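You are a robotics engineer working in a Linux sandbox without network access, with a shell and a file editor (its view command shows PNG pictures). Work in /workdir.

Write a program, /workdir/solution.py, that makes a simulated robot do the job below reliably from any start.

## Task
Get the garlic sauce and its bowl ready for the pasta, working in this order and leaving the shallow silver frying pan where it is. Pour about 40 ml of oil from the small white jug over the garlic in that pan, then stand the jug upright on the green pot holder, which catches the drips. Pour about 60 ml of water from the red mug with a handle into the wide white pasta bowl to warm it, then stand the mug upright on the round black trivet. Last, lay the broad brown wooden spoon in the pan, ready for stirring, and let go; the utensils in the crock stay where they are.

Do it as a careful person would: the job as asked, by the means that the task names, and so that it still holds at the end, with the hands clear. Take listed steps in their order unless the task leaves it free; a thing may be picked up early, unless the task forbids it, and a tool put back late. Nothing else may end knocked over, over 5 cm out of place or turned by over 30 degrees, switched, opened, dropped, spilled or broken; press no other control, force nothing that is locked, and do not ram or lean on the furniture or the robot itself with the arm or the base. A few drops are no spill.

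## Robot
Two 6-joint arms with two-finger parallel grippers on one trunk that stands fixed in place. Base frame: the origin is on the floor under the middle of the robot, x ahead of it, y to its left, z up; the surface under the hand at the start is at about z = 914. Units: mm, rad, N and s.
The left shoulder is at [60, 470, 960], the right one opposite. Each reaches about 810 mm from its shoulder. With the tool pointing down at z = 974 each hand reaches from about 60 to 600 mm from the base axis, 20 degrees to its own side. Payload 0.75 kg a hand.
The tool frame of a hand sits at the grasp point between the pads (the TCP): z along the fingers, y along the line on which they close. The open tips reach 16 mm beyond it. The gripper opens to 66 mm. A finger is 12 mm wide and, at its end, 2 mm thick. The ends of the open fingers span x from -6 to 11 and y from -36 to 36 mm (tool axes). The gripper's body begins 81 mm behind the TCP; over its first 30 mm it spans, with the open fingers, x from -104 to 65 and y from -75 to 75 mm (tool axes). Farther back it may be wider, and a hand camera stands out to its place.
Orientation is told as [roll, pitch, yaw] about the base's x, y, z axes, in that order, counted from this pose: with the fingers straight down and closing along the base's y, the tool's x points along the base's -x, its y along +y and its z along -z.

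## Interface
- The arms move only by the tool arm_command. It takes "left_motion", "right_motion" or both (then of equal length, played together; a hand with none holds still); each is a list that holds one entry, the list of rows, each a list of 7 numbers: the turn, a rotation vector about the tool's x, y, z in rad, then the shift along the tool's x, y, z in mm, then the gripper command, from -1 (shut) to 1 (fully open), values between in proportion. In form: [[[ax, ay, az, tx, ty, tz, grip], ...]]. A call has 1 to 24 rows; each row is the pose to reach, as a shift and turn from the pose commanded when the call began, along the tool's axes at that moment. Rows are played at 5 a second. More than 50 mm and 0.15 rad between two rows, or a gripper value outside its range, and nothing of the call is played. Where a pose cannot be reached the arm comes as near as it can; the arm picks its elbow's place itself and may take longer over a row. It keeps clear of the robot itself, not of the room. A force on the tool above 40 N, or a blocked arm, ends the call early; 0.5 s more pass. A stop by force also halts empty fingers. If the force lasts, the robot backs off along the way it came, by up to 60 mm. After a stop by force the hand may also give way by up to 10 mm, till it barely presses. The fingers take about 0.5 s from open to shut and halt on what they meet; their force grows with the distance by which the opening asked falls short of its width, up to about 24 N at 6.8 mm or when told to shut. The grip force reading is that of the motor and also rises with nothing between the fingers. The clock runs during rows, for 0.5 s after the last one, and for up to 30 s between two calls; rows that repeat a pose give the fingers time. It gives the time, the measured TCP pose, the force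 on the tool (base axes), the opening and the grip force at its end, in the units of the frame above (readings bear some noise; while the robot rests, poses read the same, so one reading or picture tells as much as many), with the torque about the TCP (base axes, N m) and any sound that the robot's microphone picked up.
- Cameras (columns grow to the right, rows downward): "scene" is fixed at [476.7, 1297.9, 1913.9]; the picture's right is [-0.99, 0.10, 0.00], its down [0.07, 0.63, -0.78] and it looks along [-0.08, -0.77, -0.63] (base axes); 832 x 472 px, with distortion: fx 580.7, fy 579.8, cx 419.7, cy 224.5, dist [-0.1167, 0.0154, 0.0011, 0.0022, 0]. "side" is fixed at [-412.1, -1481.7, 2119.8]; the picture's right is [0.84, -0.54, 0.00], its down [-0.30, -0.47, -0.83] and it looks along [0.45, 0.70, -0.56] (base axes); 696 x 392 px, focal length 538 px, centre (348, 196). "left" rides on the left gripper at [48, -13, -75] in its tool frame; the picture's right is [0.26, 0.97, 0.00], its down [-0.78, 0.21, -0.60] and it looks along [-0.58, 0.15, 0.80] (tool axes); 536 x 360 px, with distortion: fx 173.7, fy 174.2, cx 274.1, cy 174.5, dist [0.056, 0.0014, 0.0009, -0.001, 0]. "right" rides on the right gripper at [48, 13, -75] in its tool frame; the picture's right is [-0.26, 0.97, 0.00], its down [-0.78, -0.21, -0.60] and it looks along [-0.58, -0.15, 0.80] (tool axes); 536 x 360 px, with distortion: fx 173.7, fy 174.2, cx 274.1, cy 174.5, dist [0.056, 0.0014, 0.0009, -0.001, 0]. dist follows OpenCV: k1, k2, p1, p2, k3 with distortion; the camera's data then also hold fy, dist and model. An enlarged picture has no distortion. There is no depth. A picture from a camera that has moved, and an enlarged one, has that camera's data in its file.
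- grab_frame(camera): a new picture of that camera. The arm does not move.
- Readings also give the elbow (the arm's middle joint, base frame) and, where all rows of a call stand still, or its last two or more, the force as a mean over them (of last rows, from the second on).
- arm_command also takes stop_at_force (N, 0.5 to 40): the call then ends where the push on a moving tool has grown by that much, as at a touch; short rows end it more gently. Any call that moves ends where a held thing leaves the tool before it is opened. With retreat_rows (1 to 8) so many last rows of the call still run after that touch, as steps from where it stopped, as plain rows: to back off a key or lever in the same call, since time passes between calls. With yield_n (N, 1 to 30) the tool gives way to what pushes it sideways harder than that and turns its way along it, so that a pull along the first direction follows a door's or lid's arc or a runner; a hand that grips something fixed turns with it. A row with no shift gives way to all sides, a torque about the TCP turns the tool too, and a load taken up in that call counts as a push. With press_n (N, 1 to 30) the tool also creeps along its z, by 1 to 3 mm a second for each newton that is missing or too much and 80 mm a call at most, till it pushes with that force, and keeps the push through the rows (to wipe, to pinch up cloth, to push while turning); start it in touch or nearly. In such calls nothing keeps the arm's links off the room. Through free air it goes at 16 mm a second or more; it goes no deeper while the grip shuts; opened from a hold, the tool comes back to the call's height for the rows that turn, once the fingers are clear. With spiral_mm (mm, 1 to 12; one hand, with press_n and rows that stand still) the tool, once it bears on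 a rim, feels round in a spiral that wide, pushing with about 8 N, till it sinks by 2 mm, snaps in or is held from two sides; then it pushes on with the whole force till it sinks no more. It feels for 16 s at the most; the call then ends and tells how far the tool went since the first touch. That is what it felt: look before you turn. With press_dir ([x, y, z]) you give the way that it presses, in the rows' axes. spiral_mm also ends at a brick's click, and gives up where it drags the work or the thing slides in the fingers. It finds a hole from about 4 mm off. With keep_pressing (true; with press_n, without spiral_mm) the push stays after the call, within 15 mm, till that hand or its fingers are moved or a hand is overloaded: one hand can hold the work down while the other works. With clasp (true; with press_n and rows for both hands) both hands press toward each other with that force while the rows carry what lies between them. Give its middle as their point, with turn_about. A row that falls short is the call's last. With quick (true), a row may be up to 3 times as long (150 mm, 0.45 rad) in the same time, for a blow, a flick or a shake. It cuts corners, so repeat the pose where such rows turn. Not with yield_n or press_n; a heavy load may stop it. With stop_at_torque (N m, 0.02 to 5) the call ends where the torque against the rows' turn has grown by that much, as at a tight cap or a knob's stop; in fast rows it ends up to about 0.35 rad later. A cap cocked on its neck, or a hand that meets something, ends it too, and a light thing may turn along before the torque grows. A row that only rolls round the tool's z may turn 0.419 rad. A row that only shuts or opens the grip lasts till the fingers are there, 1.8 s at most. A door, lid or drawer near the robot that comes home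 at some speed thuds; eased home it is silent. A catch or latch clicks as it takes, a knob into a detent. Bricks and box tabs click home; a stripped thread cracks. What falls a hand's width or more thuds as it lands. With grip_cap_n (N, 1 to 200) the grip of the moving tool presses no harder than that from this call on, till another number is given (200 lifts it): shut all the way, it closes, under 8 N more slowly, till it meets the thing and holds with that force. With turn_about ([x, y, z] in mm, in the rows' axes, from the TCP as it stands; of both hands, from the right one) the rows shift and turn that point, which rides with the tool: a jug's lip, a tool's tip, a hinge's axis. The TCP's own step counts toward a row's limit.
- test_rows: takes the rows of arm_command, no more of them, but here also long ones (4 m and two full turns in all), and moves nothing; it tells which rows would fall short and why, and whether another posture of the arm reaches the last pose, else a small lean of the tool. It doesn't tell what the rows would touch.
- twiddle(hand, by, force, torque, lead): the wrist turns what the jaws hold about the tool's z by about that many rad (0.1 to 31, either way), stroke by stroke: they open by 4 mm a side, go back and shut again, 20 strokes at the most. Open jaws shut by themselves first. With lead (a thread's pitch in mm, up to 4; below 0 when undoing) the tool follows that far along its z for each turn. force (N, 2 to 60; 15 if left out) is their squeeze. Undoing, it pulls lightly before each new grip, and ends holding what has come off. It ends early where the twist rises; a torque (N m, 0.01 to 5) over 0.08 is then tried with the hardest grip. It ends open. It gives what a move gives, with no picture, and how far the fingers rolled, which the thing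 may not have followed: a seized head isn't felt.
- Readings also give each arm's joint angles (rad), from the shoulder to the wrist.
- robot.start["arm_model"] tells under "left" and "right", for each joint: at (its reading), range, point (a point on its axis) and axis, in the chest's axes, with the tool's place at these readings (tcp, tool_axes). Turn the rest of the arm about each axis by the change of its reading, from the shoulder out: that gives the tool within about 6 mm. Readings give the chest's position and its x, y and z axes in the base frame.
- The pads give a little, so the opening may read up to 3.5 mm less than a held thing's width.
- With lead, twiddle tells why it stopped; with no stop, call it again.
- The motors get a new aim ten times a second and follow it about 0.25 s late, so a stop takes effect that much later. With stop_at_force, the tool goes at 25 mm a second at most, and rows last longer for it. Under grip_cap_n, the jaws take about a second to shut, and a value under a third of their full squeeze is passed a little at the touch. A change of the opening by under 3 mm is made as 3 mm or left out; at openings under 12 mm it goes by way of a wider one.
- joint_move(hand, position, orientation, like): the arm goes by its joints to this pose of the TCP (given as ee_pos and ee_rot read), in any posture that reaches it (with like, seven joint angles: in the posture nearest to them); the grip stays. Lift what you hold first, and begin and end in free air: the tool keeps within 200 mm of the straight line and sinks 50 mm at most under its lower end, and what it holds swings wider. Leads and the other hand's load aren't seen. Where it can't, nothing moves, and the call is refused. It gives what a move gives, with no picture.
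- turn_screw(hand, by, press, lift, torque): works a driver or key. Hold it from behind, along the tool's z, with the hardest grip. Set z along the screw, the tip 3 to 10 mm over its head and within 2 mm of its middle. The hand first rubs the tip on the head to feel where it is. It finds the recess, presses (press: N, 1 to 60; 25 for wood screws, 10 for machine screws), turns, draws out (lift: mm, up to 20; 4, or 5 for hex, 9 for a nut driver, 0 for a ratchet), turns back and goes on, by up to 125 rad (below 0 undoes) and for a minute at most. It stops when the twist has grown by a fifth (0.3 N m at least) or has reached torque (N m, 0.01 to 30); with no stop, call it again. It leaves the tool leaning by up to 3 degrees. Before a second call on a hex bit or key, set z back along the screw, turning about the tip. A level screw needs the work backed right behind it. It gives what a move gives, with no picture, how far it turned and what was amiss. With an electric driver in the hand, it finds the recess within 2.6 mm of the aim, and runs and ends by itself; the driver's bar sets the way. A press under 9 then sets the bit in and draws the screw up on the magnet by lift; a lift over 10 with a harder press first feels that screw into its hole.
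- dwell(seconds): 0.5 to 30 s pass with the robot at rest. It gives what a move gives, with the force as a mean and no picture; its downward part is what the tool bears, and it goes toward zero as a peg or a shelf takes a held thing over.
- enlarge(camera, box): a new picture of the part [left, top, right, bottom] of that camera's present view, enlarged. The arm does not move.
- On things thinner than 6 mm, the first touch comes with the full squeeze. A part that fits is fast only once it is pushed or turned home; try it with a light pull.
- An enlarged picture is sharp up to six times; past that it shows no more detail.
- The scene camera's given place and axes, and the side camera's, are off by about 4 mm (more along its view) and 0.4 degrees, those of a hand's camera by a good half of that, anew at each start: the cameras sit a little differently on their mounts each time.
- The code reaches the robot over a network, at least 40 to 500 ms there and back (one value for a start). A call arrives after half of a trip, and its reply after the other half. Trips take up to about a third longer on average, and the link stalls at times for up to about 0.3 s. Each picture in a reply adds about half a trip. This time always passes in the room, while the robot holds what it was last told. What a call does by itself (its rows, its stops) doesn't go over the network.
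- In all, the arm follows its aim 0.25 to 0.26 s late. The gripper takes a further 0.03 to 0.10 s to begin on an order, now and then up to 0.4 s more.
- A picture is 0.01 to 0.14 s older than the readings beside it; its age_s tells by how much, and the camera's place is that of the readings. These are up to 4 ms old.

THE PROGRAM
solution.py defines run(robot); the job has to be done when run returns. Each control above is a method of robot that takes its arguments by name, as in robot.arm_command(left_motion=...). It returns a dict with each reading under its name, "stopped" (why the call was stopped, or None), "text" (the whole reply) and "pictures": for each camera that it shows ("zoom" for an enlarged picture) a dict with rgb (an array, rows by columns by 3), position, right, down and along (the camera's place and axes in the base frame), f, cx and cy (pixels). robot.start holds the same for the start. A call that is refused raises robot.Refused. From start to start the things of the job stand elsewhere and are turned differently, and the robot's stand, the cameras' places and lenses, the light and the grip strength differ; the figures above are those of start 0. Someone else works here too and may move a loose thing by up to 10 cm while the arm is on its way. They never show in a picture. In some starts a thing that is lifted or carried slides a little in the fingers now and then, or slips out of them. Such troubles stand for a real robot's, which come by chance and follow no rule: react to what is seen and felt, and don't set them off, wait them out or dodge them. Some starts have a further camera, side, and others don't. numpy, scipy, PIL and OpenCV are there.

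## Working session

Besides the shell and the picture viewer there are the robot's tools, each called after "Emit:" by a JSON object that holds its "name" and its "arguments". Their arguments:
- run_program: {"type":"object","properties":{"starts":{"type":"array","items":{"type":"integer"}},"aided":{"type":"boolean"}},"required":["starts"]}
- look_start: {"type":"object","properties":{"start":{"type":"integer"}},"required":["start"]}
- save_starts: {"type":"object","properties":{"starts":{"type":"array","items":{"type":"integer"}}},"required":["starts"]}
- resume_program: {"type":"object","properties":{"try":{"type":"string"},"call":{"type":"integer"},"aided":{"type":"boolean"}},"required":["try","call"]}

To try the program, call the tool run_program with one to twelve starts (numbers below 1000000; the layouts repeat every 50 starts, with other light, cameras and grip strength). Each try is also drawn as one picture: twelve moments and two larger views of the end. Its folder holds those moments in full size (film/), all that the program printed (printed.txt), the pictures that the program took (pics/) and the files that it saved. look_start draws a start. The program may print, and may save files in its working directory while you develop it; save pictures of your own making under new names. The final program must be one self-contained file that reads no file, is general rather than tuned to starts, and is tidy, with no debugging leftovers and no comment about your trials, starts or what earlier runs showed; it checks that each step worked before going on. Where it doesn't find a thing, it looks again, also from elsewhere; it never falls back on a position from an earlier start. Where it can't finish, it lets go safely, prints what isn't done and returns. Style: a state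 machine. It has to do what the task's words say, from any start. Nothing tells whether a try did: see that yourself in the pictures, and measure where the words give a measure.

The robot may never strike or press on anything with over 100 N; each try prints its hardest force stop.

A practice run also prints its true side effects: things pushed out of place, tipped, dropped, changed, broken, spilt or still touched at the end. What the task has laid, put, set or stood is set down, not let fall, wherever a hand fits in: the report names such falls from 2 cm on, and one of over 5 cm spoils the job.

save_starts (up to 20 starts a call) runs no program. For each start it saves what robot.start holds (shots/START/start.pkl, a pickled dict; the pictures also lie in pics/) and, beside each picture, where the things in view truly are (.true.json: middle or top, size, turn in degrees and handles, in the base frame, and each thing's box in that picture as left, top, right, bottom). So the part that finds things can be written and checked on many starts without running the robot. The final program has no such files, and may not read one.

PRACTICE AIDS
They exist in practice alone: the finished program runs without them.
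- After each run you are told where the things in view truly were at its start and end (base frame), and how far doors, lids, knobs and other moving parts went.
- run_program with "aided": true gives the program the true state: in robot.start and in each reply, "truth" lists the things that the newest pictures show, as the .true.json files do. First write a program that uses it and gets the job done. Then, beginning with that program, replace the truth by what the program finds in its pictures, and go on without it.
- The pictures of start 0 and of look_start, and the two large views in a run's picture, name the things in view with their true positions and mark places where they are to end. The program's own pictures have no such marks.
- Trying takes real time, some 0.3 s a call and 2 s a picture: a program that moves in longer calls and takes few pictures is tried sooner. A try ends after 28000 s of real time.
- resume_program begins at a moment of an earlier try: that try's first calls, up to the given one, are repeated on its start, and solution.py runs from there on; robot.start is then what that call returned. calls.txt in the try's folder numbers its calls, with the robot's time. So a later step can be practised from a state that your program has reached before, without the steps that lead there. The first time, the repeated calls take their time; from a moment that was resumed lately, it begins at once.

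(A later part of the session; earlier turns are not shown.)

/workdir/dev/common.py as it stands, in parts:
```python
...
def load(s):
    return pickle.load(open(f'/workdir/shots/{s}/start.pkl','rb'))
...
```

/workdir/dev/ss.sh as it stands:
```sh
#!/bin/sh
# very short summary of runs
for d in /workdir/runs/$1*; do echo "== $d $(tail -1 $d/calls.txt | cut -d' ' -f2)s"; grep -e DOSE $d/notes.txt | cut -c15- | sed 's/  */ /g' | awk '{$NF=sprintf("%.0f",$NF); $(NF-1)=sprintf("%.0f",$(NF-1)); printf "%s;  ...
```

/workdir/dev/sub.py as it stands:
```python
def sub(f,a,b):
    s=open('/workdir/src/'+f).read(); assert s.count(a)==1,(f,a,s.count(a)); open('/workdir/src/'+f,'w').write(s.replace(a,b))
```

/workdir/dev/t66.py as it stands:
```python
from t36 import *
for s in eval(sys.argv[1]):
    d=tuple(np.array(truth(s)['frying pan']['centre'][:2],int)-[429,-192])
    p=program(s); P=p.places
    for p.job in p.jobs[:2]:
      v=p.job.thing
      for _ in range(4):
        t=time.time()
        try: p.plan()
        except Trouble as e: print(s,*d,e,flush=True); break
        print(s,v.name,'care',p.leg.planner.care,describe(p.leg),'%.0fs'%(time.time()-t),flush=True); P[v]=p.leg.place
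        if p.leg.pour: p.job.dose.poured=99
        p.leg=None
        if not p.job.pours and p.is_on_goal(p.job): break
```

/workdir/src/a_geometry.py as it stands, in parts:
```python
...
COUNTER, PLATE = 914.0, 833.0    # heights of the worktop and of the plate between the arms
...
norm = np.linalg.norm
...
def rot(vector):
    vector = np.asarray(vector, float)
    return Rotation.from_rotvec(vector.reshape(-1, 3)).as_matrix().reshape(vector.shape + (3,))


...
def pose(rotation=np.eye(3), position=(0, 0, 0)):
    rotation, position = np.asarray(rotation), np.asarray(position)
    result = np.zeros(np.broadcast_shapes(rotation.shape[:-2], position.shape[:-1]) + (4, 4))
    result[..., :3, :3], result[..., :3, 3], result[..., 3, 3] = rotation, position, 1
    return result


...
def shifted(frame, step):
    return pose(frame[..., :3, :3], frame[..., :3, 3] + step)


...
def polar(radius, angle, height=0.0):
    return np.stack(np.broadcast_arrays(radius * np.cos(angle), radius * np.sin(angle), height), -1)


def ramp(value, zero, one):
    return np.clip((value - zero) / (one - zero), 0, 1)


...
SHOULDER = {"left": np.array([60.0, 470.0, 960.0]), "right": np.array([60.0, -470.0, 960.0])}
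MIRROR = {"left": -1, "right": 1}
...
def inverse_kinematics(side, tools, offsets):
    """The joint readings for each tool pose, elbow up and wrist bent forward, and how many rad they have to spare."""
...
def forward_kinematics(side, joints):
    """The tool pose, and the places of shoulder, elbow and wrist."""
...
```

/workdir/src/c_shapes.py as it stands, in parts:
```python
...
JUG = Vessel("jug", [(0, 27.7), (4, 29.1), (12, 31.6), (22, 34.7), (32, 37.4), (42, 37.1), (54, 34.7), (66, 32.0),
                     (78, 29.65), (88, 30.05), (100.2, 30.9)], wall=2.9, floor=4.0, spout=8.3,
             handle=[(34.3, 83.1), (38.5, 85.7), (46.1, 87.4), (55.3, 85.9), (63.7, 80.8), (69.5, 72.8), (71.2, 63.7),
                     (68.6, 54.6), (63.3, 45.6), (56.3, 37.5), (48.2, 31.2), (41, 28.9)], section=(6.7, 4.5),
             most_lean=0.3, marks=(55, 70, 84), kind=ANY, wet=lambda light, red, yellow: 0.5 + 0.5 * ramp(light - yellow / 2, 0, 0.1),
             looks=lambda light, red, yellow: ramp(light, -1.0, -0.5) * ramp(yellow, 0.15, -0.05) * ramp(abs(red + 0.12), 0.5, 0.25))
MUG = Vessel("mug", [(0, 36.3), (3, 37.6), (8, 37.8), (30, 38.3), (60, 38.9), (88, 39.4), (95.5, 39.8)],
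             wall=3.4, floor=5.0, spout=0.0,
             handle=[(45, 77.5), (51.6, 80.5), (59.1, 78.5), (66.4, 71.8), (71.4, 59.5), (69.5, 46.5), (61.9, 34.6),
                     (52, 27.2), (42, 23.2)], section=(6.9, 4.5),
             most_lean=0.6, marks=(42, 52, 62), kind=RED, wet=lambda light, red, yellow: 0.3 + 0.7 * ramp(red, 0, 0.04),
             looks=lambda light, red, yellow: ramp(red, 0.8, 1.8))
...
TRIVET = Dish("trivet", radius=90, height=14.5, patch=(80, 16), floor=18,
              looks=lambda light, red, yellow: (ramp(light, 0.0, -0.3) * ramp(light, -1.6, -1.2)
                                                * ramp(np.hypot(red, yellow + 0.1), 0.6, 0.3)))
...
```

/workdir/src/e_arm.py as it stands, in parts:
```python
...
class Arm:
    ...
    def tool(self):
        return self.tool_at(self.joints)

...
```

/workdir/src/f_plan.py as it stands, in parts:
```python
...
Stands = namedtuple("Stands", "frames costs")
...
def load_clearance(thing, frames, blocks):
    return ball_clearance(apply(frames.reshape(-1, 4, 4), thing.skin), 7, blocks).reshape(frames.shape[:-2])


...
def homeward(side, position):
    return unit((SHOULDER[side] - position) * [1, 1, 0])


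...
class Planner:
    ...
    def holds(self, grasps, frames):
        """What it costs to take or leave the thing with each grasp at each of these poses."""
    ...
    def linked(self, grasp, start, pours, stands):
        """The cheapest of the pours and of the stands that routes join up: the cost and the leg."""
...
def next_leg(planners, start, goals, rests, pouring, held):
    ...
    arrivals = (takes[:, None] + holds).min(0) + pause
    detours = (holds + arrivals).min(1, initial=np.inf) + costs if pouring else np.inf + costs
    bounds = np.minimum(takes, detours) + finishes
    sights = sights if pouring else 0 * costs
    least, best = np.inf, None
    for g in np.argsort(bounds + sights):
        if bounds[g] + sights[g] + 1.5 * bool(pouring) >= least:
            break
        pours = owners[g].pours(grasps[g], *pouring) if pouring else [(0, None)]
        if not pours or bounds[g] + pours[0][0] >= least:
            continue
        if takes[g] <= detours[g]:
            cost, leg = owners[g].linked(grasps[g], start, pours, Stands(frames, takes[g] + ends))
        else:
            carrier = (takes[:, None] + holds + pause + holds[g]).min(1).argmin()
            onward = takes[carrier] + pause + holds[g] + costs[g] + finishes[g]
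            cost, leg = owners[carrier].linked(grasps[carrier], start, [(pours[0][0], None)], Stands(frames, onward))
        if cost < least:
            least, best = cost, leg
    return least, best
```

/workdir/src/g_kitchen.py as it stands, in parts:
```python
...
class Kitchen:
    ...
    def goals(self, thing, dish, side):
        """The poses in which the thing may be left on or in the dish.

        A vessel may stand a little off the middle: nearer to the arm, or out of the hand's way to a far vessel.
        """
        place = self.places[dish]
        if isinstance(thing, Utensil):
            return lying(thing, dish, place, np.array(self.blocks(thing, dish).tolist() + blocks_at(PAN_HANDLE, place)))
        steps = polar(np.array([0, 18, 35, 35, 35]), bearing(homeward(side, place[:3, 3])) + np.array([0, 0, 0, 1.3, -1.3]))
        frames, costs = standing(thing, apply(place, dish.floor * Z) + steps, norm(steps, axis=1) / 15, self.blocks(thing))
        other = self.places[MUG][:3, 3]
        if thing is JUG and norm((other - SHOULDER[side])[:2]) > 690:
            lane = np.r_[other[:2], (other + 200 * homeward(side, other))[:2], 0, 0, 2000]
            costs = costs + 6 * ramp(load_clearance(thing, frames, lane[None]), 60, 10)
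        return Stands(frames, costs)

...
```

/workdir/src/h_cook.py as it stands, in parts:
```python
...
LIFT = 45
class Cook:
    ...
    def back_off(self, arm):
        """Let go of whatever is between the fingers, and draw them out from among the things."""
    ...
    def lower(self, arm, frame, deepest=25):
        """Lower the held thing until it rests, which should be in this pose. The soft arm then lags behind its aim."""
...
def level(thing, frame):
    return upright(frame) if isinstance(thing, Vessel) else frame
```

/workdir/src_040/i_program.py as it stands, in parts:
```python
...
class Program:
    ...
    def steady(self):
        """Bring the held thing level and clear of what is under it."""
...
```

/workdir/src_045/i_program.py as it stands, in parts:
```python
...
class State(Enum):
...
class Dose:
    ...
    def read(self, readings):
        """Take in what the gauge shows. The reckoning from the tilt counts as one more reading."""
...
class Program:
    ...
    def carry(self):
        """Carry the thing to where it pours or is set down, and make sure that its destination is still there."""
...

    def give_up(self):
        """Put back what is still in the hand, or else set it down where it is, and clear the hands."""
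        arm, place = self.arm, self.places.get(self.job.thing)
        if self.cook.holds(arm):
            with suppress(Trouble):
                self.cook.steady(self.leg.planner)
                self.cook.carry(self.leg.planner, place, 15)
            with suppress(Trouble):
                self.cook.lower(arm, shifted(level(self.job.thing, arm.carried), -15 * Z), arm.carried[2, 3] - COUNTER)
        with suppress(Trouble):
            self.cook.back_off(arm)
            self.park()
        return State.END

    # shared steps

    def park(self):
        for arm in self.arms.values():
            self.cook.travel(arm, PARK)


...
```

```bash
cd /workdir/dev; export OMP_NUM_THREADS=1; cat > p1.py <<'E'
from sub import sub
sub('g_kitchen.py','''or out of the hand's way to a far vessel.''','''or out of the way of a hand that has to reach far.''')
sub('g_kitchen.py','''        other = self.places[MUG][:3, 3]
        if thing is JUG and norm((other - SHOULDER[side])[:2]) > 690:
            lane = np.r_[other[:2], (other + 200 * homeward(side, other))[:2], 0, 0, 2000]
            costs = costs + 6 * ramp(load_clearance(thing, frames, lane[None]), 60, 10)
''','''        for later in (self.places[shape][:3, 3] for shape in (MUG, TRIVET) if thing is JUG):
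            lane = np.r_[later[:2], (later + 220 * homeward(side, later))[:2], 0, 0, 2000]
            crowding = ramp(load_clearance(thing, frames, lane[None]), 60, -20) ** 2
            costs = costs + 20 * crowding * ramp(norm((later - SHOULDER[side])[:2]), 680, 720)
''')
E
python3 p1.py; (timeout 550 python3 t66.py "[30]" > /tmp/a.txt &  timeout 550 python3 t66.py "[2]" > /tmp/b.txt; wait); cat /tmp/a.txt /tmp/b.txt | awk '{$1=$1};1'
```

```text
30 jug care 1 left az 51 lean 0.31 sight 9.0 place [ 95. 0. 833.] 14s
30 jug care 1 right az -51 lean 0.31 sight 2.7 lip -157 head -132 spot [ 577. -203. 997.] rise 50 pull 210 place [ 95. 0. 833.] 10s
30 jug care 1 left az 51 lean 0.31 sight 9.0 place [507. 264. 926.] 2s
30 mug care 0 left az 153 lean 0.90 sight 9.0 place [ 95. 0. 833.] 11s
30 mug care 0 left az -124 lean 0.60 sight 0.0 lip -180 head 72 spot [544. 519. 978.] rise 20 pull 0 place [677. 242. 932.] 4s
2 jug care 1 left az 51 lean 0.45 sight 9.0 place [ 95. 0. 833.] 13s
2 jug care 1 right az -51 lean 0.31 sight 2.7 lip -157 head -144 spot [ 585. -176. 997.] rise 80 pull 210 place [ 95. 0. 833.] 12s
2 jug care 1 left az 66 lean 0.31 sight 9.0 place [549. 280. 926.] 1s
2 mug care -0.5 left az 63 lean 0.90 sight 9.0 place [ 95. 0. 833.] 250s
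2 mug care 1 left az 55 lean 0.30 sight 0.0 lip -180 head -84 spot [561. 540. 978.] rise 20 pull 0 place [ 95. 0. 833.] 4s
2 mug care 1 left az 102 lean 0.90 sight 9.0 place [726. 289. 932.] 1s
```

```bash
cd /workdir/dev; export OMP_NUM_THREADS=1; cat > p1.py <<'E'
from sub import sub
s=open('/workdir/src/f_plan.py').read(); a=s.index("        pours = owners[g].pours(grasps[g], *pouring) if pouring else [(0, None)]"); b=s.index("        if cost < least:")
sub('f_plan.py',s[a:b],'''        onward = pause + holds[g] + costs[g] + finishes[g]
        taker = g if takes[g] <= detours[g] else (takes[:, None] + holds + onward).min(1).argmin()
        if takes[taker] == np.inf:
            continue
        pours = owners[g].pours(grasps[g], *pouring) if pouring else [(0, None)]
        if not pours or bounds[g] + pours[0][0] >= least:
            continue
        if taker == g and takes[g] <= detours[g]:
            cost, leg = owners[g].linked(grasps[g], start, pours, Stands(frames, takes[g] + ends))
        else:
            cost, leg = owners[taker].linked(grasps[taker], start, [(pours[0][0], None)], Stands(frames, takes[taker] + onward))
            takes[taker] += 0 if leg else np.inf
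'''.replace('taker == g and takes[g] <= detours[g]','takes[g] <= detours[g]'))
s=open('/workdir/src/i_program.py').read(); a=s.index('    def give_up(self):'); b=s.index("    # shared steps")
sub('i_program.py',s[a:b],'''    def give_up(self):
        """Put back what is still in the hand, or else set it down where it is, and clear the hands."""
        arm, thing = self.arm, self.job.thing
        for step in (self.put_back, self.put_down, self.put_down):
            with suppress(Trouble):
                if self.cook.holds(arm):
                    step(arm, thing)
        with suppress(Trouble):
            if not self.cook.holds(arm):
                self.cook.back_off(arm)
                self.park()
        return State.END

''')
sub('i_program.py','''    def park(self):''','''    def put_back(self, arm, thing):
        self.cook.steady(self.leg.planner)
        self.cook.carry(self.leg.planner, self.places[thing], LIFT)
        self.cook.lower(arm, self.places[thing])
        self.cook.back_off(arm)

    def put_down(self, arm, thing):
        frame = level(thing, arm.carried)
        self.cook.lower(arm, shifted(frame, -15 * Z), frame[2, 3] - PLATE)
        self.cook.back_off(arm)

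    def park(self):''')
E
python3 p1.py; timeout 550 python3 t66.py "[2]" | awk '{$1=$1};1'; ./mk.sh none.py
```

```text
2 jug care 1 left az 51 lean 0.45 sight 9.0 place [ 95. 0. 833.] 13s
2 jug care 1 right az -51 lean 0.31 sight 2.7 lip -157 head -144 spot [ 585. -176. 997.] rise 80 pull 210 place [ 95. 0. 833.] 11s
2 jug care 1 left az 66 lean 0.31 sight 9.0 place [549. 280. 926.] 1s
2 mug care -0.5 left az 63 lean 0.90 sight 9.0 place [ 95. 0. 833.] 8s
2 mug care 1 left az 55 lean 0.30 sight 0.0 lip -180 head -84 spot [561. 540. 978.] rise 20 pull 0 place [ 95. 0. 833.] 4s
2 mug care 1 left az 102 lean 0.90 sight 9.0 place [726. 289. 932.] 1s
```

Emit:
{"name": "run_program", "arguments": {"starts": [2,30,24,18], "aided": true}}

```text
start 2: the program ran to its end; ended at 494 s after 250 calls; force stops 12, the hardest at 40 N; side effects: none; picture: runs/046_start2/film.png
truly, at the start (base frame, mm): milk jug middle [548.0, 123.0, 964.0], turned 178.0 degrees; frying pan middle [579.0, -242.0, 978.0], turned -118.0 degrees; pot holder middle [560.0, 280.0, 920.0], turned -90.0 degrees; mug middle [711.0, 120.0, 961.0], turned 13.0 degrees; pasta bowl middle [559.0, 560.0, 936.0], turned -108.0 degrees; trivet middle [760.0, 280.0, 923.0], turned -90.0 degrees; wooden spoon middle [738.0, -544.0, 943.0], turned -90.0 degrees; front right burner knob middle [453.0, -569.0, 838.0], turned to 0.0 degrees (shut 0.0, open 165.0); oven knob middle [453.0, -367.0, 838.0], turned to 0.0 degrees (shut 0.0, open 265.0); back right burner knob middle [453.0, -669.0, 838.0], turned to 0.0 degrees (shut 0.0, open 165.0); burner grate middle [622.0, -588.0, 922.0], turned -90.0 degrees; back left burner knob middle [453.0, -65.0, 838.0], turned to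 0.0 degrees (shut 0.0, open 165.0)
truly, at the end (base frame, mm): milk jug middle [533.0, 278.0, 974.0], turned 165.0 degrees; frying pan middle [579.0, -242.0, 978.0], turned -118.0 degrees; pot holder middle [561.0, 278.0, 920.0], turned -90.0 degrees; mug middle [704.0, 142.0, 961.0], turned 26.0 degrees; pasta bowl middle [559.0, 560.0, 936.0], turned -108.0 degrees; trivet middle [760.0, 280.0, 923.0], turned -90.0 degrees; wooden spoon middle [738.0, -544.0, 943.0], turned -90.0 degrees
truly, parts that move: front right burner knob turns from 0 (shut) to 165 (open) degrees: 0 at the start, 0 to 0 on the way, 0 at the end; oven knob turns from 0 (shut) to 265 (open) degrees: 0 at the start, 0 to 0 on the way, 0 at the end; back right burner knob turns from 0 (shut) to 165 (open) degrees: 0 at the start, 0 to 0 on the way, 0 at the end; back left burner knob turns from 0 (shut) to 165 (open) degrees: 0 at the start, 0 to 0 on the way, 0 at the end; front left burner knob turns from 0 (shut) to 165 (open) degrees: 0 at the start, 0 to 0 on the way, 0 at the end; top drawer slides from 0 (shut) to 575 (open) mm: 0 at the start, 0 to 0 on the way, 0 at the end; second drawer slides from 0 (shut) to 575 (open) mm: 0 at the start, 0 to 0 on the way, 0 at the end
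TAKE: the left arm stopped in row 7 (left hand): the force on the tool passed its limit at 40 N (the readings are from after the stop); the commanded pose is now the measured one
RECOVER: the left arm stopped in row 4 (left hand): the force on the tool passed its limit at 40 N (the readings are from after the stop); the commanded pose is now the measured one
RECOVER: the left arm stopped in row 7 (left hand): the force on the tool passed its limit at 40 N (the readings are from after the stop); the commanded pose is now the measured one
RECOVER: the left arm stopped in row 4 (left hand): the force on the tool passed its limit at 40 N (the readings are from after the stop); the commanded pose is now the measured one
RECOVER: the left arm stopped in row 7 (left hand): the force on the tool passed its limit at 40 N (the readings are from after the stop); the commanded pose is now the measured one
RECOVER: the left arm stopped in row 5 (left hand): the force on the tool passed its limit at 40 N (the readings are from after the stop); the commanded pose is now the measured one
RECOVER: the left arm stopped in row 4 (left hand): the force on the tool passed its limit at 40 N (the readings are from after the stop); the commanded pose is now the measured one
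RECOVER: the left arm stopped in row 4 (left hand): the force on the tool passed its limit at 40 N (the readings are from after the stop); the commanded pose is now the measured one
RECOVER: the left arm stopped in row 4 (left hand): the force on the tool passed its limit at 40 N (the readings are from after the stop); the commanded pose is now the measured one
RECOVER: the left arm stopped in row 4 (left hand): the force on the tool passed its limit at 40 N (the readings are from after the stop); the commanded pose is now the measured one
RECOVER: the left arm stopped in row 4 (left hand): the force on the tool passed its limit at 40 N (the readings are from after the stop); the commanded pose is now the measured one
Not done: about 62 ml of water are missing in the bowl.
Not done: the mug is not known to rest on the trivet.
Not done: the spoon is not known to rest on the pan.

start 30: the program ran to its end; ended at 874 s after 436 calls; force stops 9, the hardest at 40 N; side effects: mug is still touched; picture: runs/046_start30/film.png
truly, at the start (base frame, mm): milk jug middle [460.0, 78.0, 964.0], turned 178.0 degrees; frying pan middle [529.0, -292.0, 978.0], turned -118.0 degrees; pot holder middle [510.0, 230.0, 920.0], turned -90.0 degrees; mug middle [656.0, 61.0, 961.0], turned -80.0 degrees; pasta bowl middle [538.0, 500.0, 936.0], turned -170.0 degrees; trivet middle [710.0, 230.0, 923.0], turned -90.0 degrees; wooden spoon middle [688.0, -594.0, 943.0], turned -90.0 degrees; oven knob middle [403.0, -417.0, 838.0], turned to 0.0 degrees (shut 0.0, open 265.0); front right burner knob middle [403.0, -619.0, 838.0], turned to 0.0 degrees (shut 0.0, open 165.0); burner grate middle [572.0, -638.0, 922.0], turned -90.0 degrees; back right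 burner knob middle [403.0, -719.0, 838.0], turned to 0.0 degrees (shut 0.0, open 165.0); front left burner knob middle [403.0, -215.0, 838.0], turned to 0.0 degrees (shut 0.0, open 165.0); burner grate middle [572.0, -200.0, 922.0], turned -90.0 degrees
truly, at the end (base frame, mm): milk jug middle [497.0, 279.0, 973.0], turned 119.0 degrees; frying pan middle [529.0, -292.0, 978.0], turned -118.0 degrees; pot holder middle [510.0, 230.0, 920.0], turned -90.0 degrees; mug middle [129.0, 4.0, 880.0], turned 20.0 degrees; pasta bowl middle [538.0, 500.0, 936.0], turned -170.0 degrees; trivet middle [710.0, 230.0, 923.0], turned -90.0 degrees; wooden spoon middle [688.0, -594.0, 943.0], turned -90.0 degrees
truly, parts that move: oven knob turns from 0 (shut) to 265 (open) degrees: 0 at the start, 0 to 0 on the way, 0 at the end; front right burner knob turns from 0 (shut) to 165 (open) degrees: 0 at the start, 0 to 0 on the way, 0 at the end; back right burner knob turns from 0 (shut) to 165 (open) degrees: 0 at the start, 0 to 0 on the way, 0 at the end; front left burner knob turns from 0 (shut) to 165 (open) degrees: 0 at the start, 0 to 0 on the way, 0 at the end; back left burner knob turns from 0 (shut) to 165 (open) degrees: 0 at the start, 0 to 0 on the way, 0 at the end; top drawer slides from 0 (shut) to 575 (open) mm: 0 at the start, 0 to 0 on the way, 0 at the end; second drawer slides from 0 (shut) to 575 (open) mm: 0 at the start, 0 to 0 on the way, 0 at the end
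TAKE: the left arm stopped in row 14 (left hand): the force on the tool passed its limit at 40 N (the readings are from after the stop); the commanded pose is now the measured one
CARRY: the left arm stopped in row 5 (left hand): the force on the tool passed its limit at 40 N (the readings are from after the stop); the commanded pose is now the measured one
CARRY: the left arm stopped in row 5 (left hand): the force on the tool passed its limit at 40 N (the readings are from after the stop); the commanded pose is now the measured one
RECOVER: the left arm stopped in row 7 (left hand): the force on the tool passed its limit at 40 N (the readings are from after the stop); the commanded pose is now the measured one
RECOVER: the left arm stopped in row 7 (left hand): the force on the tool passed its limit at 40 N (the readings are from after the stop); the commanded pose is now the measured one
RECOVER: the left arm stopped in row 7 (left hand): the force on the tool passed its limit at 40 N (the readings are from after the stop); the commanded pose is now the measured one
RECOVER: the left arm stopped in row 7 (left hand): the force on the tool passed its limit at 40 N (the readings are from after the stop); the commanded pose is now the measured one
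RECOVER: the left arm stopped in row 8 (left hand): the force on the tool passed its limit at 40 N (the readings are from after the stop); the commanded pose is now the measured one
PLACE: the left arm stopped in row 2 (left hand): the force on the tool passed its limit at 40 N (the readings are from after the stop); the commanded pose is now the measured one
Not done: the mug is not known to rest on the trivet.
Not done: the spoon is not known to rest on the pan.

start 24: the program ran to its end; ended at 745 s after 415 calls; force stops 0; side effects: none; picture: runs/046_start24/film.png
truly, at the start (base frame, mm): milk jug middle [377.0, 7.0, 964.0], turned -92.0 degrees; frying pan middle [479.0, -342.0, 978.0], turned -118.0 degrees; pot holder middle [460.0, 180.0, 920.0], turned -90.0 degrees; mug middle [584.0, 18.0, 961.0], turned -1.0 degrees; pasta bowl middle [468.0, 450.0, 936.0], turned 2.0 degrees; trivet middle [660.0, 180.0, 923.0], turned -90.0 degrees; wooden spoon middle [638.0, -644.0, 943.0], turned -90.0 degrees; burner grate middle [522.0, -250.0, 922.0], turned -90.0 degrees; back left burner knob middle [353.0, -165.0, 838.0], turned to 0.0 degrees (shut 0.0, open 165.0); front left burner knob middle [353.0, -265.0, 838.0], turned to 0.0 degrees (shut 0.0, open 165.0)
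truly, at the end (base frame, mm): milk jug middle [473.0, 172.0, 975.0], turned -14.0 degrees; frying pan middle [477.0, -343.0, 978.0], turned -118.0 degrees; pot holder middle [460.0, 180.0, 920.0], turned -90.0 degrees; mug middle [641.0, 173.0, 979.0], turned -65.0 degrees; pasta bowl middle [468.0, 450.0, 936.0], turned 2.0 degrees; trivet middle [660.0, 180.0, 923.0], turned -90.0 degrees; wooden spoon middle [563.0, -323.0, 973.0], turned -62.0 degrees; back right burner knob middle [353.0, -769.0, 838.0], turned to 0.0 degrees (shut 0.0, open 165.0)
truly, parts that move: back left burner knob turns from 0 (shut) to 165 (open) degrees: 0 at the start, 0 to 0 on the way, 0 at the end; front left burner knob turns from 0 (shut) to 165 (open) degrees: 0 at the start, 0 to 0 on the way, 0 at the end; oven knob turns from 0 (shut) to 265 (open) degrees: 0 at the start, 0 to 0 on the way, 0 at the end; front right burner knob turns from 0 (shut) to 165 (open) degrees: 0 at the start, 0 to 0 on the way, 0 at the end; back right burner knob turns from 0 (shut) to 165 (open) degrees: 0 at the start, 0 to 0 on the way, 0 at the end; top drawer slides from 0 (shut) to 575 (open) mm: 0 at the start, 0 to 0 on the way, 0 at the end; second drawer slides from 0 (shut) to 575 (open) mm: 0 at the start, 0 to 0 on the way, 0 at the end

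start 18: the program ran to its end; ended at 380 s after 257 calls; force stops 0; side effects: none; picture: runs/046_start18/film.png
truly, at the start (base frame, mm): milk jug middle [411.0, 175.0, 964.0], turned 170.0 degrees; frying pan middle [429.0, -192.0, 978.0], turned -118.0 degrees; pot holder middle [407.0, 372.0, 920.0], turned -3.0 degrees; mug middle [558.0, 157.0, 961.0], turned -152.0 degrees; pasta bowl middle [409.0, 631.0, 936.0], turned 93.0 degrees; trivet middle [610.0, 330.0, 923.0], turned -90.0 degrees; wooden spoon middle [588.0, -494.0, 943.0], turned -90.0 degrees; burner grate middle [472.0, -538.0, 922.0], turned -90.0 degrees; front right burner knob middle [303.0, -519.0, 838.0], turned to 0.0 degrees (shut 0.0, open 165.0); back right burner knob middle [303.0, -619.0, 838.0], turned to 0.0 degrees (shut 0.0, open 165.0); oven knob middle [303.0, -317.0, 838.0], turned to 0.0 degrees (shut 0.0, open 265.0); stock pot lid middle [699.0, -538.0, 1094.0], turned 0.0 degrees; back left burner knob middle [303.0, -15.0, 838.0], turned to 0.0 degrees (shut 0.0, open 165.0); stock pot middle [699.0, -538.0, 1003.0], turned 0.0 degrees; burner grate middle [472.0, -100.0, 922.0], turned -90.0 degrees
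truly, at the end (base frame, mm): milk jug middle [413.0, 344.0, 974.0], turned -58.0 degrees; frying pan middle [429.0, -192.0, 978.0], turned -118.0 degrees; pot holder middle [407.0, 372.0, 920.0], turned -3.0 degrees; mug middle [590.0, 321.0, 979.0], turned -149.0 degrees; pasta bowl middle [409.0, 631.0, 936.0], turned 93.0 degrees; trivet middle [610.0, 330.0, 923.0], turned -90.0 degrees; wooden spoon middle [474.0, -29.0, 972.0], turned 90.0 degrees
truly, parts that move: front right burner knob turns from 0 (shut) to 165 (open) degrees: 0 at the start, 0 to 0 on the way, 0 at the end; back right burner knob turns from 0 (shut) to 165 (open) degrees: 0 at the start, 0 to 0 on the way, 0 at the end; oven knob turns from 0 (shut) to 265 (open) degrees: 0 at the start, 0 to 0 on the way, 0 at the end; back left burner knob turns from 0 (shut) to 165 (open) degrees: 0 at the start, 0 to 0 on the way, 0 at the end; front left burner knob turns from 0 (shut) to 165 (open) degrees: 0 at the start, 0 to 0 on the way, 0 at the end
```

```bash
cd /workdir/dev; export OMP_NUM_THREADS=1; ./ss.sh 046 0; cat > t67.py <<'E'
from lib import *
for d in sorted(glob.glob('/workdir/runs/'+sys.argv[1])):
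    M=pickle.load(open(d+'/moves.pkl','rb')); n=0
    for k,(a,m) in enumerate(zip(M,M[1:])):
        if m['read']['stopped'] and n<int(sys.argv[2]):
            n+=1; side='left' if 'left_motion' in m['args'] else 'right'
            r=np.array(m['args'][side+'_motion'][0]); T=m['before'][side]@pose(rot(r[:,:3]),r[:,3:6]); Q=inverse_kinematics(side,np.concatenate([m['before'][side][None],T]),np.zeros(6))[0]
            q0,q=(np.delete(x['read'][side+'_joint angles'],2) for x in (a,m)); row=int(m['read']['stopped'].split()[3])
            print(d[-7:],k+1,'row',row,'from',q0[[1,2,4]],a['read'][side+'_contact_force'],'to',q[[1,2,4]],m['read'][side+'_contact_force'],'dt %.1f'%(m['read']['t']-a['read']['t']))
            for j in (1,2,4): print('     ',np.round((Q[:row+2,j]-q0[j])*1000).astype(int))
E
python3 t67.py '046_start2' 3; python3 t67.py '046_start30' 4;  grep -v -e 'plan .* inf None' -e 'moved?' -e ' gauge ' ../runs/046_start2/notes.txt | sed -n '/STATE PLAN mug/,$p' | grep -e plan -e 'in hand' -e miss -e gap -e lower | cut -c1-4,10-140 | head -12
```

```text
== /workdir/runs/046_start18 380.2s
[90.5 88. 82.5] 0 4; [56.5 54.5 54. ] 34 6; [48. 45. 41.5] 43 6; [99. 97. 94.5] 0 12; [51. 49.5 48. ] 48 18; [31. 29.5 27. ] 68 12; 
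== /workdir/runs/046_start2 493.6s
[91. 91.5 88. ] 0 4; [45. 48. 48.] 42 -2; 
== /workdir/runs/046_start24 745.1s
[77. 80. 78.] 0 4; [50. 51.5 48. ] 29 10; [36. 31.5 30. ] 46 8; [121. 121.5 121. ] 0 12; [86. 94.5 89. ] 35 31; [73. 69. 66.5] 54 39; [52.5 49.5 46. ] 70 31; 
== /workdir/runs/046_start30 873.8s
[79.5 80. 79. ] 0 4; [48. 45. 45.5] 34 5; [43.5 40. 39.5] 40 9; [31. 26. 29.] 49 3; [96.5 95. 92.5] 0 12; [49.5 45. 43.5] 50 16; [38. 38. 35.] 58 20; [33. 30.5 29. ] 64 19; 
_start2 132 row 7 from [0.83 0.7  0.71] [5.8, -3.1, 8.5] to [0.82 0.69 0.76] [-22.8, 12.6, -8.6] dt 3.2
      [  -6  -43  -74  -82  -89  -97 -105 -112 -120]
      [  1   1 -13 -20 -22 -23 -25 -26 -28]
      [ 1  4 13 22 32 41 50 59 68]
_start2 133 row 4 from [0.82 0.69 0.76] [-22.8, 12.6, -8.6] to [0.82 0.69 0.78] [-13.5, 7.6, -5.3] dt 4.2
      [  1 -36 -68 -80 -88 -95]
      [ -3  -1 -11 -18 -24 -25]
      [ 4  7 17 25 33 41]
_start2 134 row 7 from [0.82 0.69 0.78] [-13.5, 7.6, -5.3] to [0.81 0.68 0.81] [-21.2, 11.6, -7.5] dt 3.0
      [   1  -38  -70  -81  -89  -97 -104 -112 -120]
      [  0   3  -7 -15 -21 -22 -22 -23 -24]
      [ 1  4 13 22 30 39 47 56 64]
start30 130 row 14 from [0.75 0.85 0.67] [-21.5, 14.2, 0.1] to [0.73 0.82 0.78] [14.3, -9.1, 5.8] dt 5.6
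      [  -1  -38  -69  -80  -87  -94 -102 -109 -117 -124 -131 -139 -146 -153 -161 -161]
      [ -8 -10 -22 -24 -26 -28 -31 -33 -35 -37 -39 -42 -44 -46 -48 -48]
      [  1   5  14  23  32  42  51  60  70  79  89  98 107 117 126 126]
start30 131 row 5 from [0.73 0.82 0.78] [14.3, -9.1, 5.8] to [0.73 0.81 0.85] [7.0, -4.1, 1.4] dt 4.3
      [  -1  -50  -89 -113 -137 -137 -137]
      [  1  -2 -24 -30 -37 -37 -37]
      [ 0 13 34 63 93 93 41]
start30 132 row 5 from [0.73 0.81 0.85] [7.0, -4.1, 1.4] to [0.73 0.8  0.9 ] [6.1, -2.8, 3.6] dt 2.9
      [   1  -46  -85 -105 -126 -147 -168]
      [ -1  -4 -23 -27 -31 -35 -39]
      [  1  12  30  54  79 103 128]
start30 133 row 7 from [0.73 0.8  0.9 ] [6.1, -2.8, 3.6] to [0.72 0.78 0.93] [-8.8, 6.3, -4.0] dt 2.8
      [  -1  -37  -69  -79  -87  -94 -102 -109 -117]
      [  0   0 -10 -19 -22 -23 -24 -25 -26]
      [ 1  5 13 22 30 39 47 55 64]
115 plan -0.5 1 25.025  left az   63 lean 0.90 sight 9.0 place [ 95.   0. 833.] 
122 miss [-0.15 -0.37  0.73 -4.16  0.47  4.17] [1.8, -1.1, -8.1] 
126 miss [ 0.17 -0.04  0.37 -3.78 -1.57  4.86] [-0.4, 0.8, -8.3] 
130 miss [ 0.14 -0.15 -0.12 -2.38  0.49  3.32] [12.8, -7.4, -2.2] 
131 miss [ 0.16 -0.4   0.52 -0.37 -1.73 -0.88] [-24.7, 12.7, -1.2] 
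132 gap 10.4 
132 in hand support 0.38 [-1.51  0.24 -5.9 ] tip [22.1  26.72 85.09] tilt 1.2 gap 10.4 #85
133 in hand support 0.35 [ 2.76 -4.    9.07] tip [22.49 27.37 82.99] tilt 3.8 gap 7.9 #86
134 in hand support 0.35 [-0.73 -1.3   0.81] tip [22.49 27.41 83.33] tilt 4.4 gap 7.6 #87
135 in hand support 0.39 [-3.66 -4.77  5.64] tip [22.78 29.17 88.31] tilt 7.8 gap 6.8 #88
136 in hand support 0.39 [-0.34  0.35  0.06] tip [22.75 29.08 87.94] tilt 7.4 gap 6.5 #89
137 in hand support 0.39 [-0.39 -0.97  1.92] tip [23.01 29.25 88.05] tilt 7.5 gap 6.1 #90
```

```bash
cd /workdir/dev; export OMP_NUM_THREADS=1; cat > t68.py <<'E'
from lib import *
R=[]
for d in sorted(glob.glob('/workdir/runs/04[0-9]*')):
    try: M=pickle.load(open(d+'/moves.pkl','rb'))
    except Exception: continue
    for k,(a,m) in enumerate(zip(M,M[1:])):
        if m['control']!='arm_command' or m['read']['stopped']: continue
        side='left' if 'left_motion' in m['args'] else 'right'
        r=np.array(m['args'][side+'_motion'][0]); T=m['before'][side]@pose(rot(r[:,:3]),r[:,3:6]); Q=inverse_kinematics(side,np.concatenate([m['before'][side][None],T]),np.zeros(6))[0]
        q0,q=(np.delete(x['read'][side+'_joint angles'],2) for x in (a,m))
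        tool,(s,e,w)=forward_kinematics(side,q); lever=(0.3*e+0.5*w+0.2*tool[:3,3]-s)@polar(1,MIRROR[side]*q[0])
        dq=Q[-1]-Q[max(len(Q)-6,0)]; ld=m['load'][side] and m['load'][side][0]
        R.append((lever,ld,dq[1],q[1]-q0[1],Q[-1][1]-q[1],d[-11:],k+1,q[2]))
for ld in (None,'jug','mug'):
  for lo in range(100,560,40):
    o=[]
    for s in (-1,1):
        t=np.array([r[4] for r in R if r[1]==ld and lo<=r[0]<lo+40 and s*r[2]>0.004 and s*r[3]>0.01]); o.append('n%3d %-22s'%(len(t),(1000*np.percentile(t,[0,50,100])).round() if len(t) else ''))
    if lo>=260: print(ld,lo,*o)
for r in R:
    if r[0]>430 and r[2]<-0.004: print(*[round(x,3) if isinstance(x,float) else x for x in r],end='; ')
E
python3 t68.py
```

```text
None 260 n  5 [-36. -34. -31.]       n  4 [-0.  1.  3.]         
None 300 n 10 [-41. -38. -31.]       n 12 [-5. -0.  3.]         
None 340 n 32 [-48. -40. -35.]       n 28 [-10.  -4.  21.]      
None 380 n 53 [-52. -44. -18.]       n 39 [-11.  -3.   6.]      
None 420 n 29 [-52. -49. -15.]       n 43 [-16.  -5.  15.]      
None 460 n  4 [-63. -58. -50.]       n  9 [-4.  2. 21.]         
None 500 n  3 [-55. -53. -51.]       n 10 [-4.  0.  3.]         
None 540 n  0                        n  0                       
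jug 260 n 13 [-47. -42. -32.]       n  6 [-9. -5. -2.]         
jug 300 n 19 [-53. -46. -41.]       n 18 [-12.  -8.  -1.]      
jug 340 n 40 [-56. -50. -45.]       n 58 [-15.  -9.  -1.]      
jug 380 n 46 [-60. -56. -47.]       n 61 [-15. -10.  -4.]      
jug 420 n 23 [-65. -61. -55.]       n 13 [-17. -14. -11.]      
jug 460 n  0                        n  1 [-18. -18. -18.]      
jug 500 n  0                        n  0                       
jug 540 n  0                        n  0                       
mug 260 n 14 [-50. -44. -28.]       n 22 [-12.  -5.   4.]      
mug 300 n 12 [-53. -50. -43.]       n 34 [-13.  -7.  -2.]      
mug 340 n 10 [-56. -54. -51.]       n 20 [-17.  -8.  -3.]      
mug 380 n 12 [-57. -53. -21.]       n 25 [-14.  -9.  -5.]      
mug 420 n  2 [-58. -53. -48.]       n 16 [-16. -11.  -5.]      
mug 460 n  1 [-74. -74. -74.]       n  4 [-24.  -5.   3.]      
mug 500 n  0                        n  0                       
mug 540 n  0                        n  0                       
458.212 jug -0.072 -0.014 -0.062 /043_start3 28 1.033; 447.978 jug -0.009 -0.04 -0.063 /043_start3 29 1.182; 445.743 jug -0.005 -0.005 -0.063 /043_start3 30 1.222; 444.395 jug -0.048 0.004 -0.062 /043_start3 32 0.935; 455.89 jug -0.084 0.034 -0.066 /043_start3 33 1.073; 447.543 jug -0.026 -0.031 -0.061 /043_start3 34 1.187; 444.915 jug -0.005 -0.007 -0.063 /043_start3 35 1.229; 448.613 jug -0.108 0.021 -0.058 /043_start3 38 0.976; 452.035 jug -0.036 0.007 -0.062 /043_start3 39 1.124; 444.734 jug -0.024 -0.023 -0.064 /043_start3 40 1.229; 447.558 None -0.063 -0.026 -0.051 /044_start2 25 0.904; 450.097 None -0.036 0.0 -0.042 /044_start2 27 0.901; 455.212 jug -0.008 -0.07 -0.062 /044_start2 63 1.154; 452.495 jug -0.004 -0.007 -0.065 /044_start2 64 1.197; 463.576 jug -0.084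 0.051 -0.063 /044_start2 66 0.887; 456.75 jug -0.029 -0.035 -0.063 /044_start2 67 1.138; 450.47 jug -0.018 -0.017 -0.065 /044_start2 68 1.222; 442.87 None -0.038 0.0 -0.041 /044_start2 120 1.065; 502.131 None -0.062 -0.019 -0.053 /044_start2 123 0.696; 442.11 None -0.052 -0.008 -0.048 /044_start2 132 1.063; 441.855 None -0.012 -0.001 -0.017 /044_start2 136 1.07; 501.703 None -0.065 -0.019 -0.055 /044_start2 140 0.695; 440.631 None -0.058 -0.013 -0.052 /044_start2 149 1.075; 503.832 None -0.02 0.001 -0.023 /044_start2 152 0.686; 501.248 None -0.043 -0.015 -0.051 /044_start2 153 0.702; 442.782 None -0.029 0.002 -0.033 /044_start2 162 1.068; 503.274 None -0.017 0.004 -0.022 /044_start2 164 0.693; 437.649 None -0.059 -0.014 -0.052 /044_start2 172 1.119; 437.632 None -0.055 -0.014 -0.05 /044_start2 175 1.122; 492.841 None -0.098 -0.045 -0.05 /044_start2 177 0.805; 495.176 None -0.031 -0.003 -0.028 /044_start2 179 0.787; 493.542 None -0.093 -0.035 -0.056 /044_start2 181 0.787; 494.13 None -0.096 -0.039 -0.06 /044_start2 184 0.782; 493.922 None -0.095 -0.032 -0.063 /044_start2 188 0.78; 441.551 jug -0.106 -0.037 -0.061 045_start16 28 1.15; 446.822 jug -0.049 0.068 -0.062 045_start16 32 0.937; 435.09 jug -0.04 -0.053 -0.059 045_start16 33 1.246; 449.118 jug -0.059 0.024 -0.067 045_start18 32 1.103; 436.043 jug -0.006 -0.047 -0.06 045_start18 33 1.269; 437.186 jug -0.104 0.011 -0.065 045_start18 36 1.023; 443.092 jug -0.09 0.017 -0.061 045_start18 37 1.169; 435.958 jug -0.021 -0.021 -0.061 045_start18 38 1.272; 434.268 jug -0.004 -0.003 -0.062 045_start18 39 1.3; 443.289 jug -0.07 0.035 -0.065 045_start18 42 1.042; 442.301 jug -0.082 -0.008 -0.064 045_start18 43 1.183; 434.618 jug -0.012 -0.021 -0.061 045_start18 44 1.295; 448.955 spoon -0.05 -0.011 -0.05 045_start18 124 1.037;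 448.654 None -0.058 -0.014 -0.049 /045_start2 22 0.894; 450.732 None -0.028 -0.002 -0.033 /045_start2 24 0.887; 431.249 None -0.054 -0.014 -0.045 /045_start2 117 1.232; 431.232 None -0.057 -0.016 -0.047 /045_start2 119 1.237; 492.743 None -0.013 0.003 0.01 /045_start2 124 0.867; 492.658 None -0.018 0.0 0.006 /045_start2 128 0.873; 491.561 None -0.018 0.0 0.006 /045_start2 132 0.892; 430.824 None -0.038 0.0 -0.039 /045_start2 151 1.262; 438.845 None -0.054 -0.003 -0.056 045_start30 25 0.925; 437.475 None -0.058 -0.011 -0.052 045_start30 110 1.091; 491.196 None -0.012 -0.007 0.0 045_start30 119 0.792; 491.523 None -0.023 0.0 -0.011 045_start30 121 0.787; 490.168 None -0.021 -0.007 -0.025 045_start30 122 0.798; 489.686 None -0.04 -0.005 -0.024 045_start30 125 0.812; 488.736 None -0.005 -0.005 -0.024 045_start30 126 0.82; 474.175 mug -0.042 -0.079 -0.074 045_start30 130 0.826; 473.959 mug -0.015 0.0 -0.019 045_start30 211 0.609; 446.951 jug -0.058 0.009 -0.058 046_start18 33 1.126; 435.561 jug -0.006 -0.042 -0.061 046_start18 34 1.283; 433.869 jug -0.061 0.0 -0.059 046_start18 37 1.049; 442.827 jug -0.078 0.03 -0.059 046_start18 38 1.173; 434.157 jug -0.016 -0.028 -0.057 046_start18 39 1.288; 441.193 jug -0.084 0.038 -0.061 046_start18 43 1.052; 440.134 jug -0.09 -0.008 -0.059 046_start18 44 1.206; 432.403 jug -0.012 -0.02 -0.059 046_start18 45 1.316; 448.375 None -0.058 -0.013 -0.05 /046_start2 22 0.892; 448.112 None -0.06 -0.017 -0.051 /046_start2 24 0.892; 431.874 jug -0.075 -0.024 -0.063 /046_start2 61 1.248; 437.848 None -0.056 -0.013 -0.048 /046_start2 119 1.1; 437.891 None -0.056 -0.011 -0.048 /046_start2 121 1.101; 437.876 None -0.057 -0.014 -0.048 /046_start2 123 1.103; 437.818 None -0.059 -0.018 -0.05 /046_start2 125 1.096; 437.638 None -0.058 -0.015 -0.049 /046_start2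 127 1.101; 437.61 None -0.059 -0.017 -0.051 /046_start2 129 1.105; 501.178 mug -0.006 0.001 -0.003 /046_start2 145 0.513; 500.488 mug -0.02 -0.008 -0.016 /046_start2 146 0.531; 499.407 mug -0.01 -0.003 -0.005 /046_start2 148 0.546; 474.756 None -0.052 0.0 -0.055 046_start24 130 0.974; 450.867 mug -0.056 -0.012 -0.058 046_start24 194 0.85; 439.15 None -0.008 0.007 -0.014 046_start30 22 0.92; 430.099 jug -0.029 0.018 -0.045 046_start30 70 1.115; 430.349 jug -0.029 0.012 -0.048 046_start30 76 1.136; 473.062 mug -0.013 0.002 -0.021 046_start30 222 0.621; 
```

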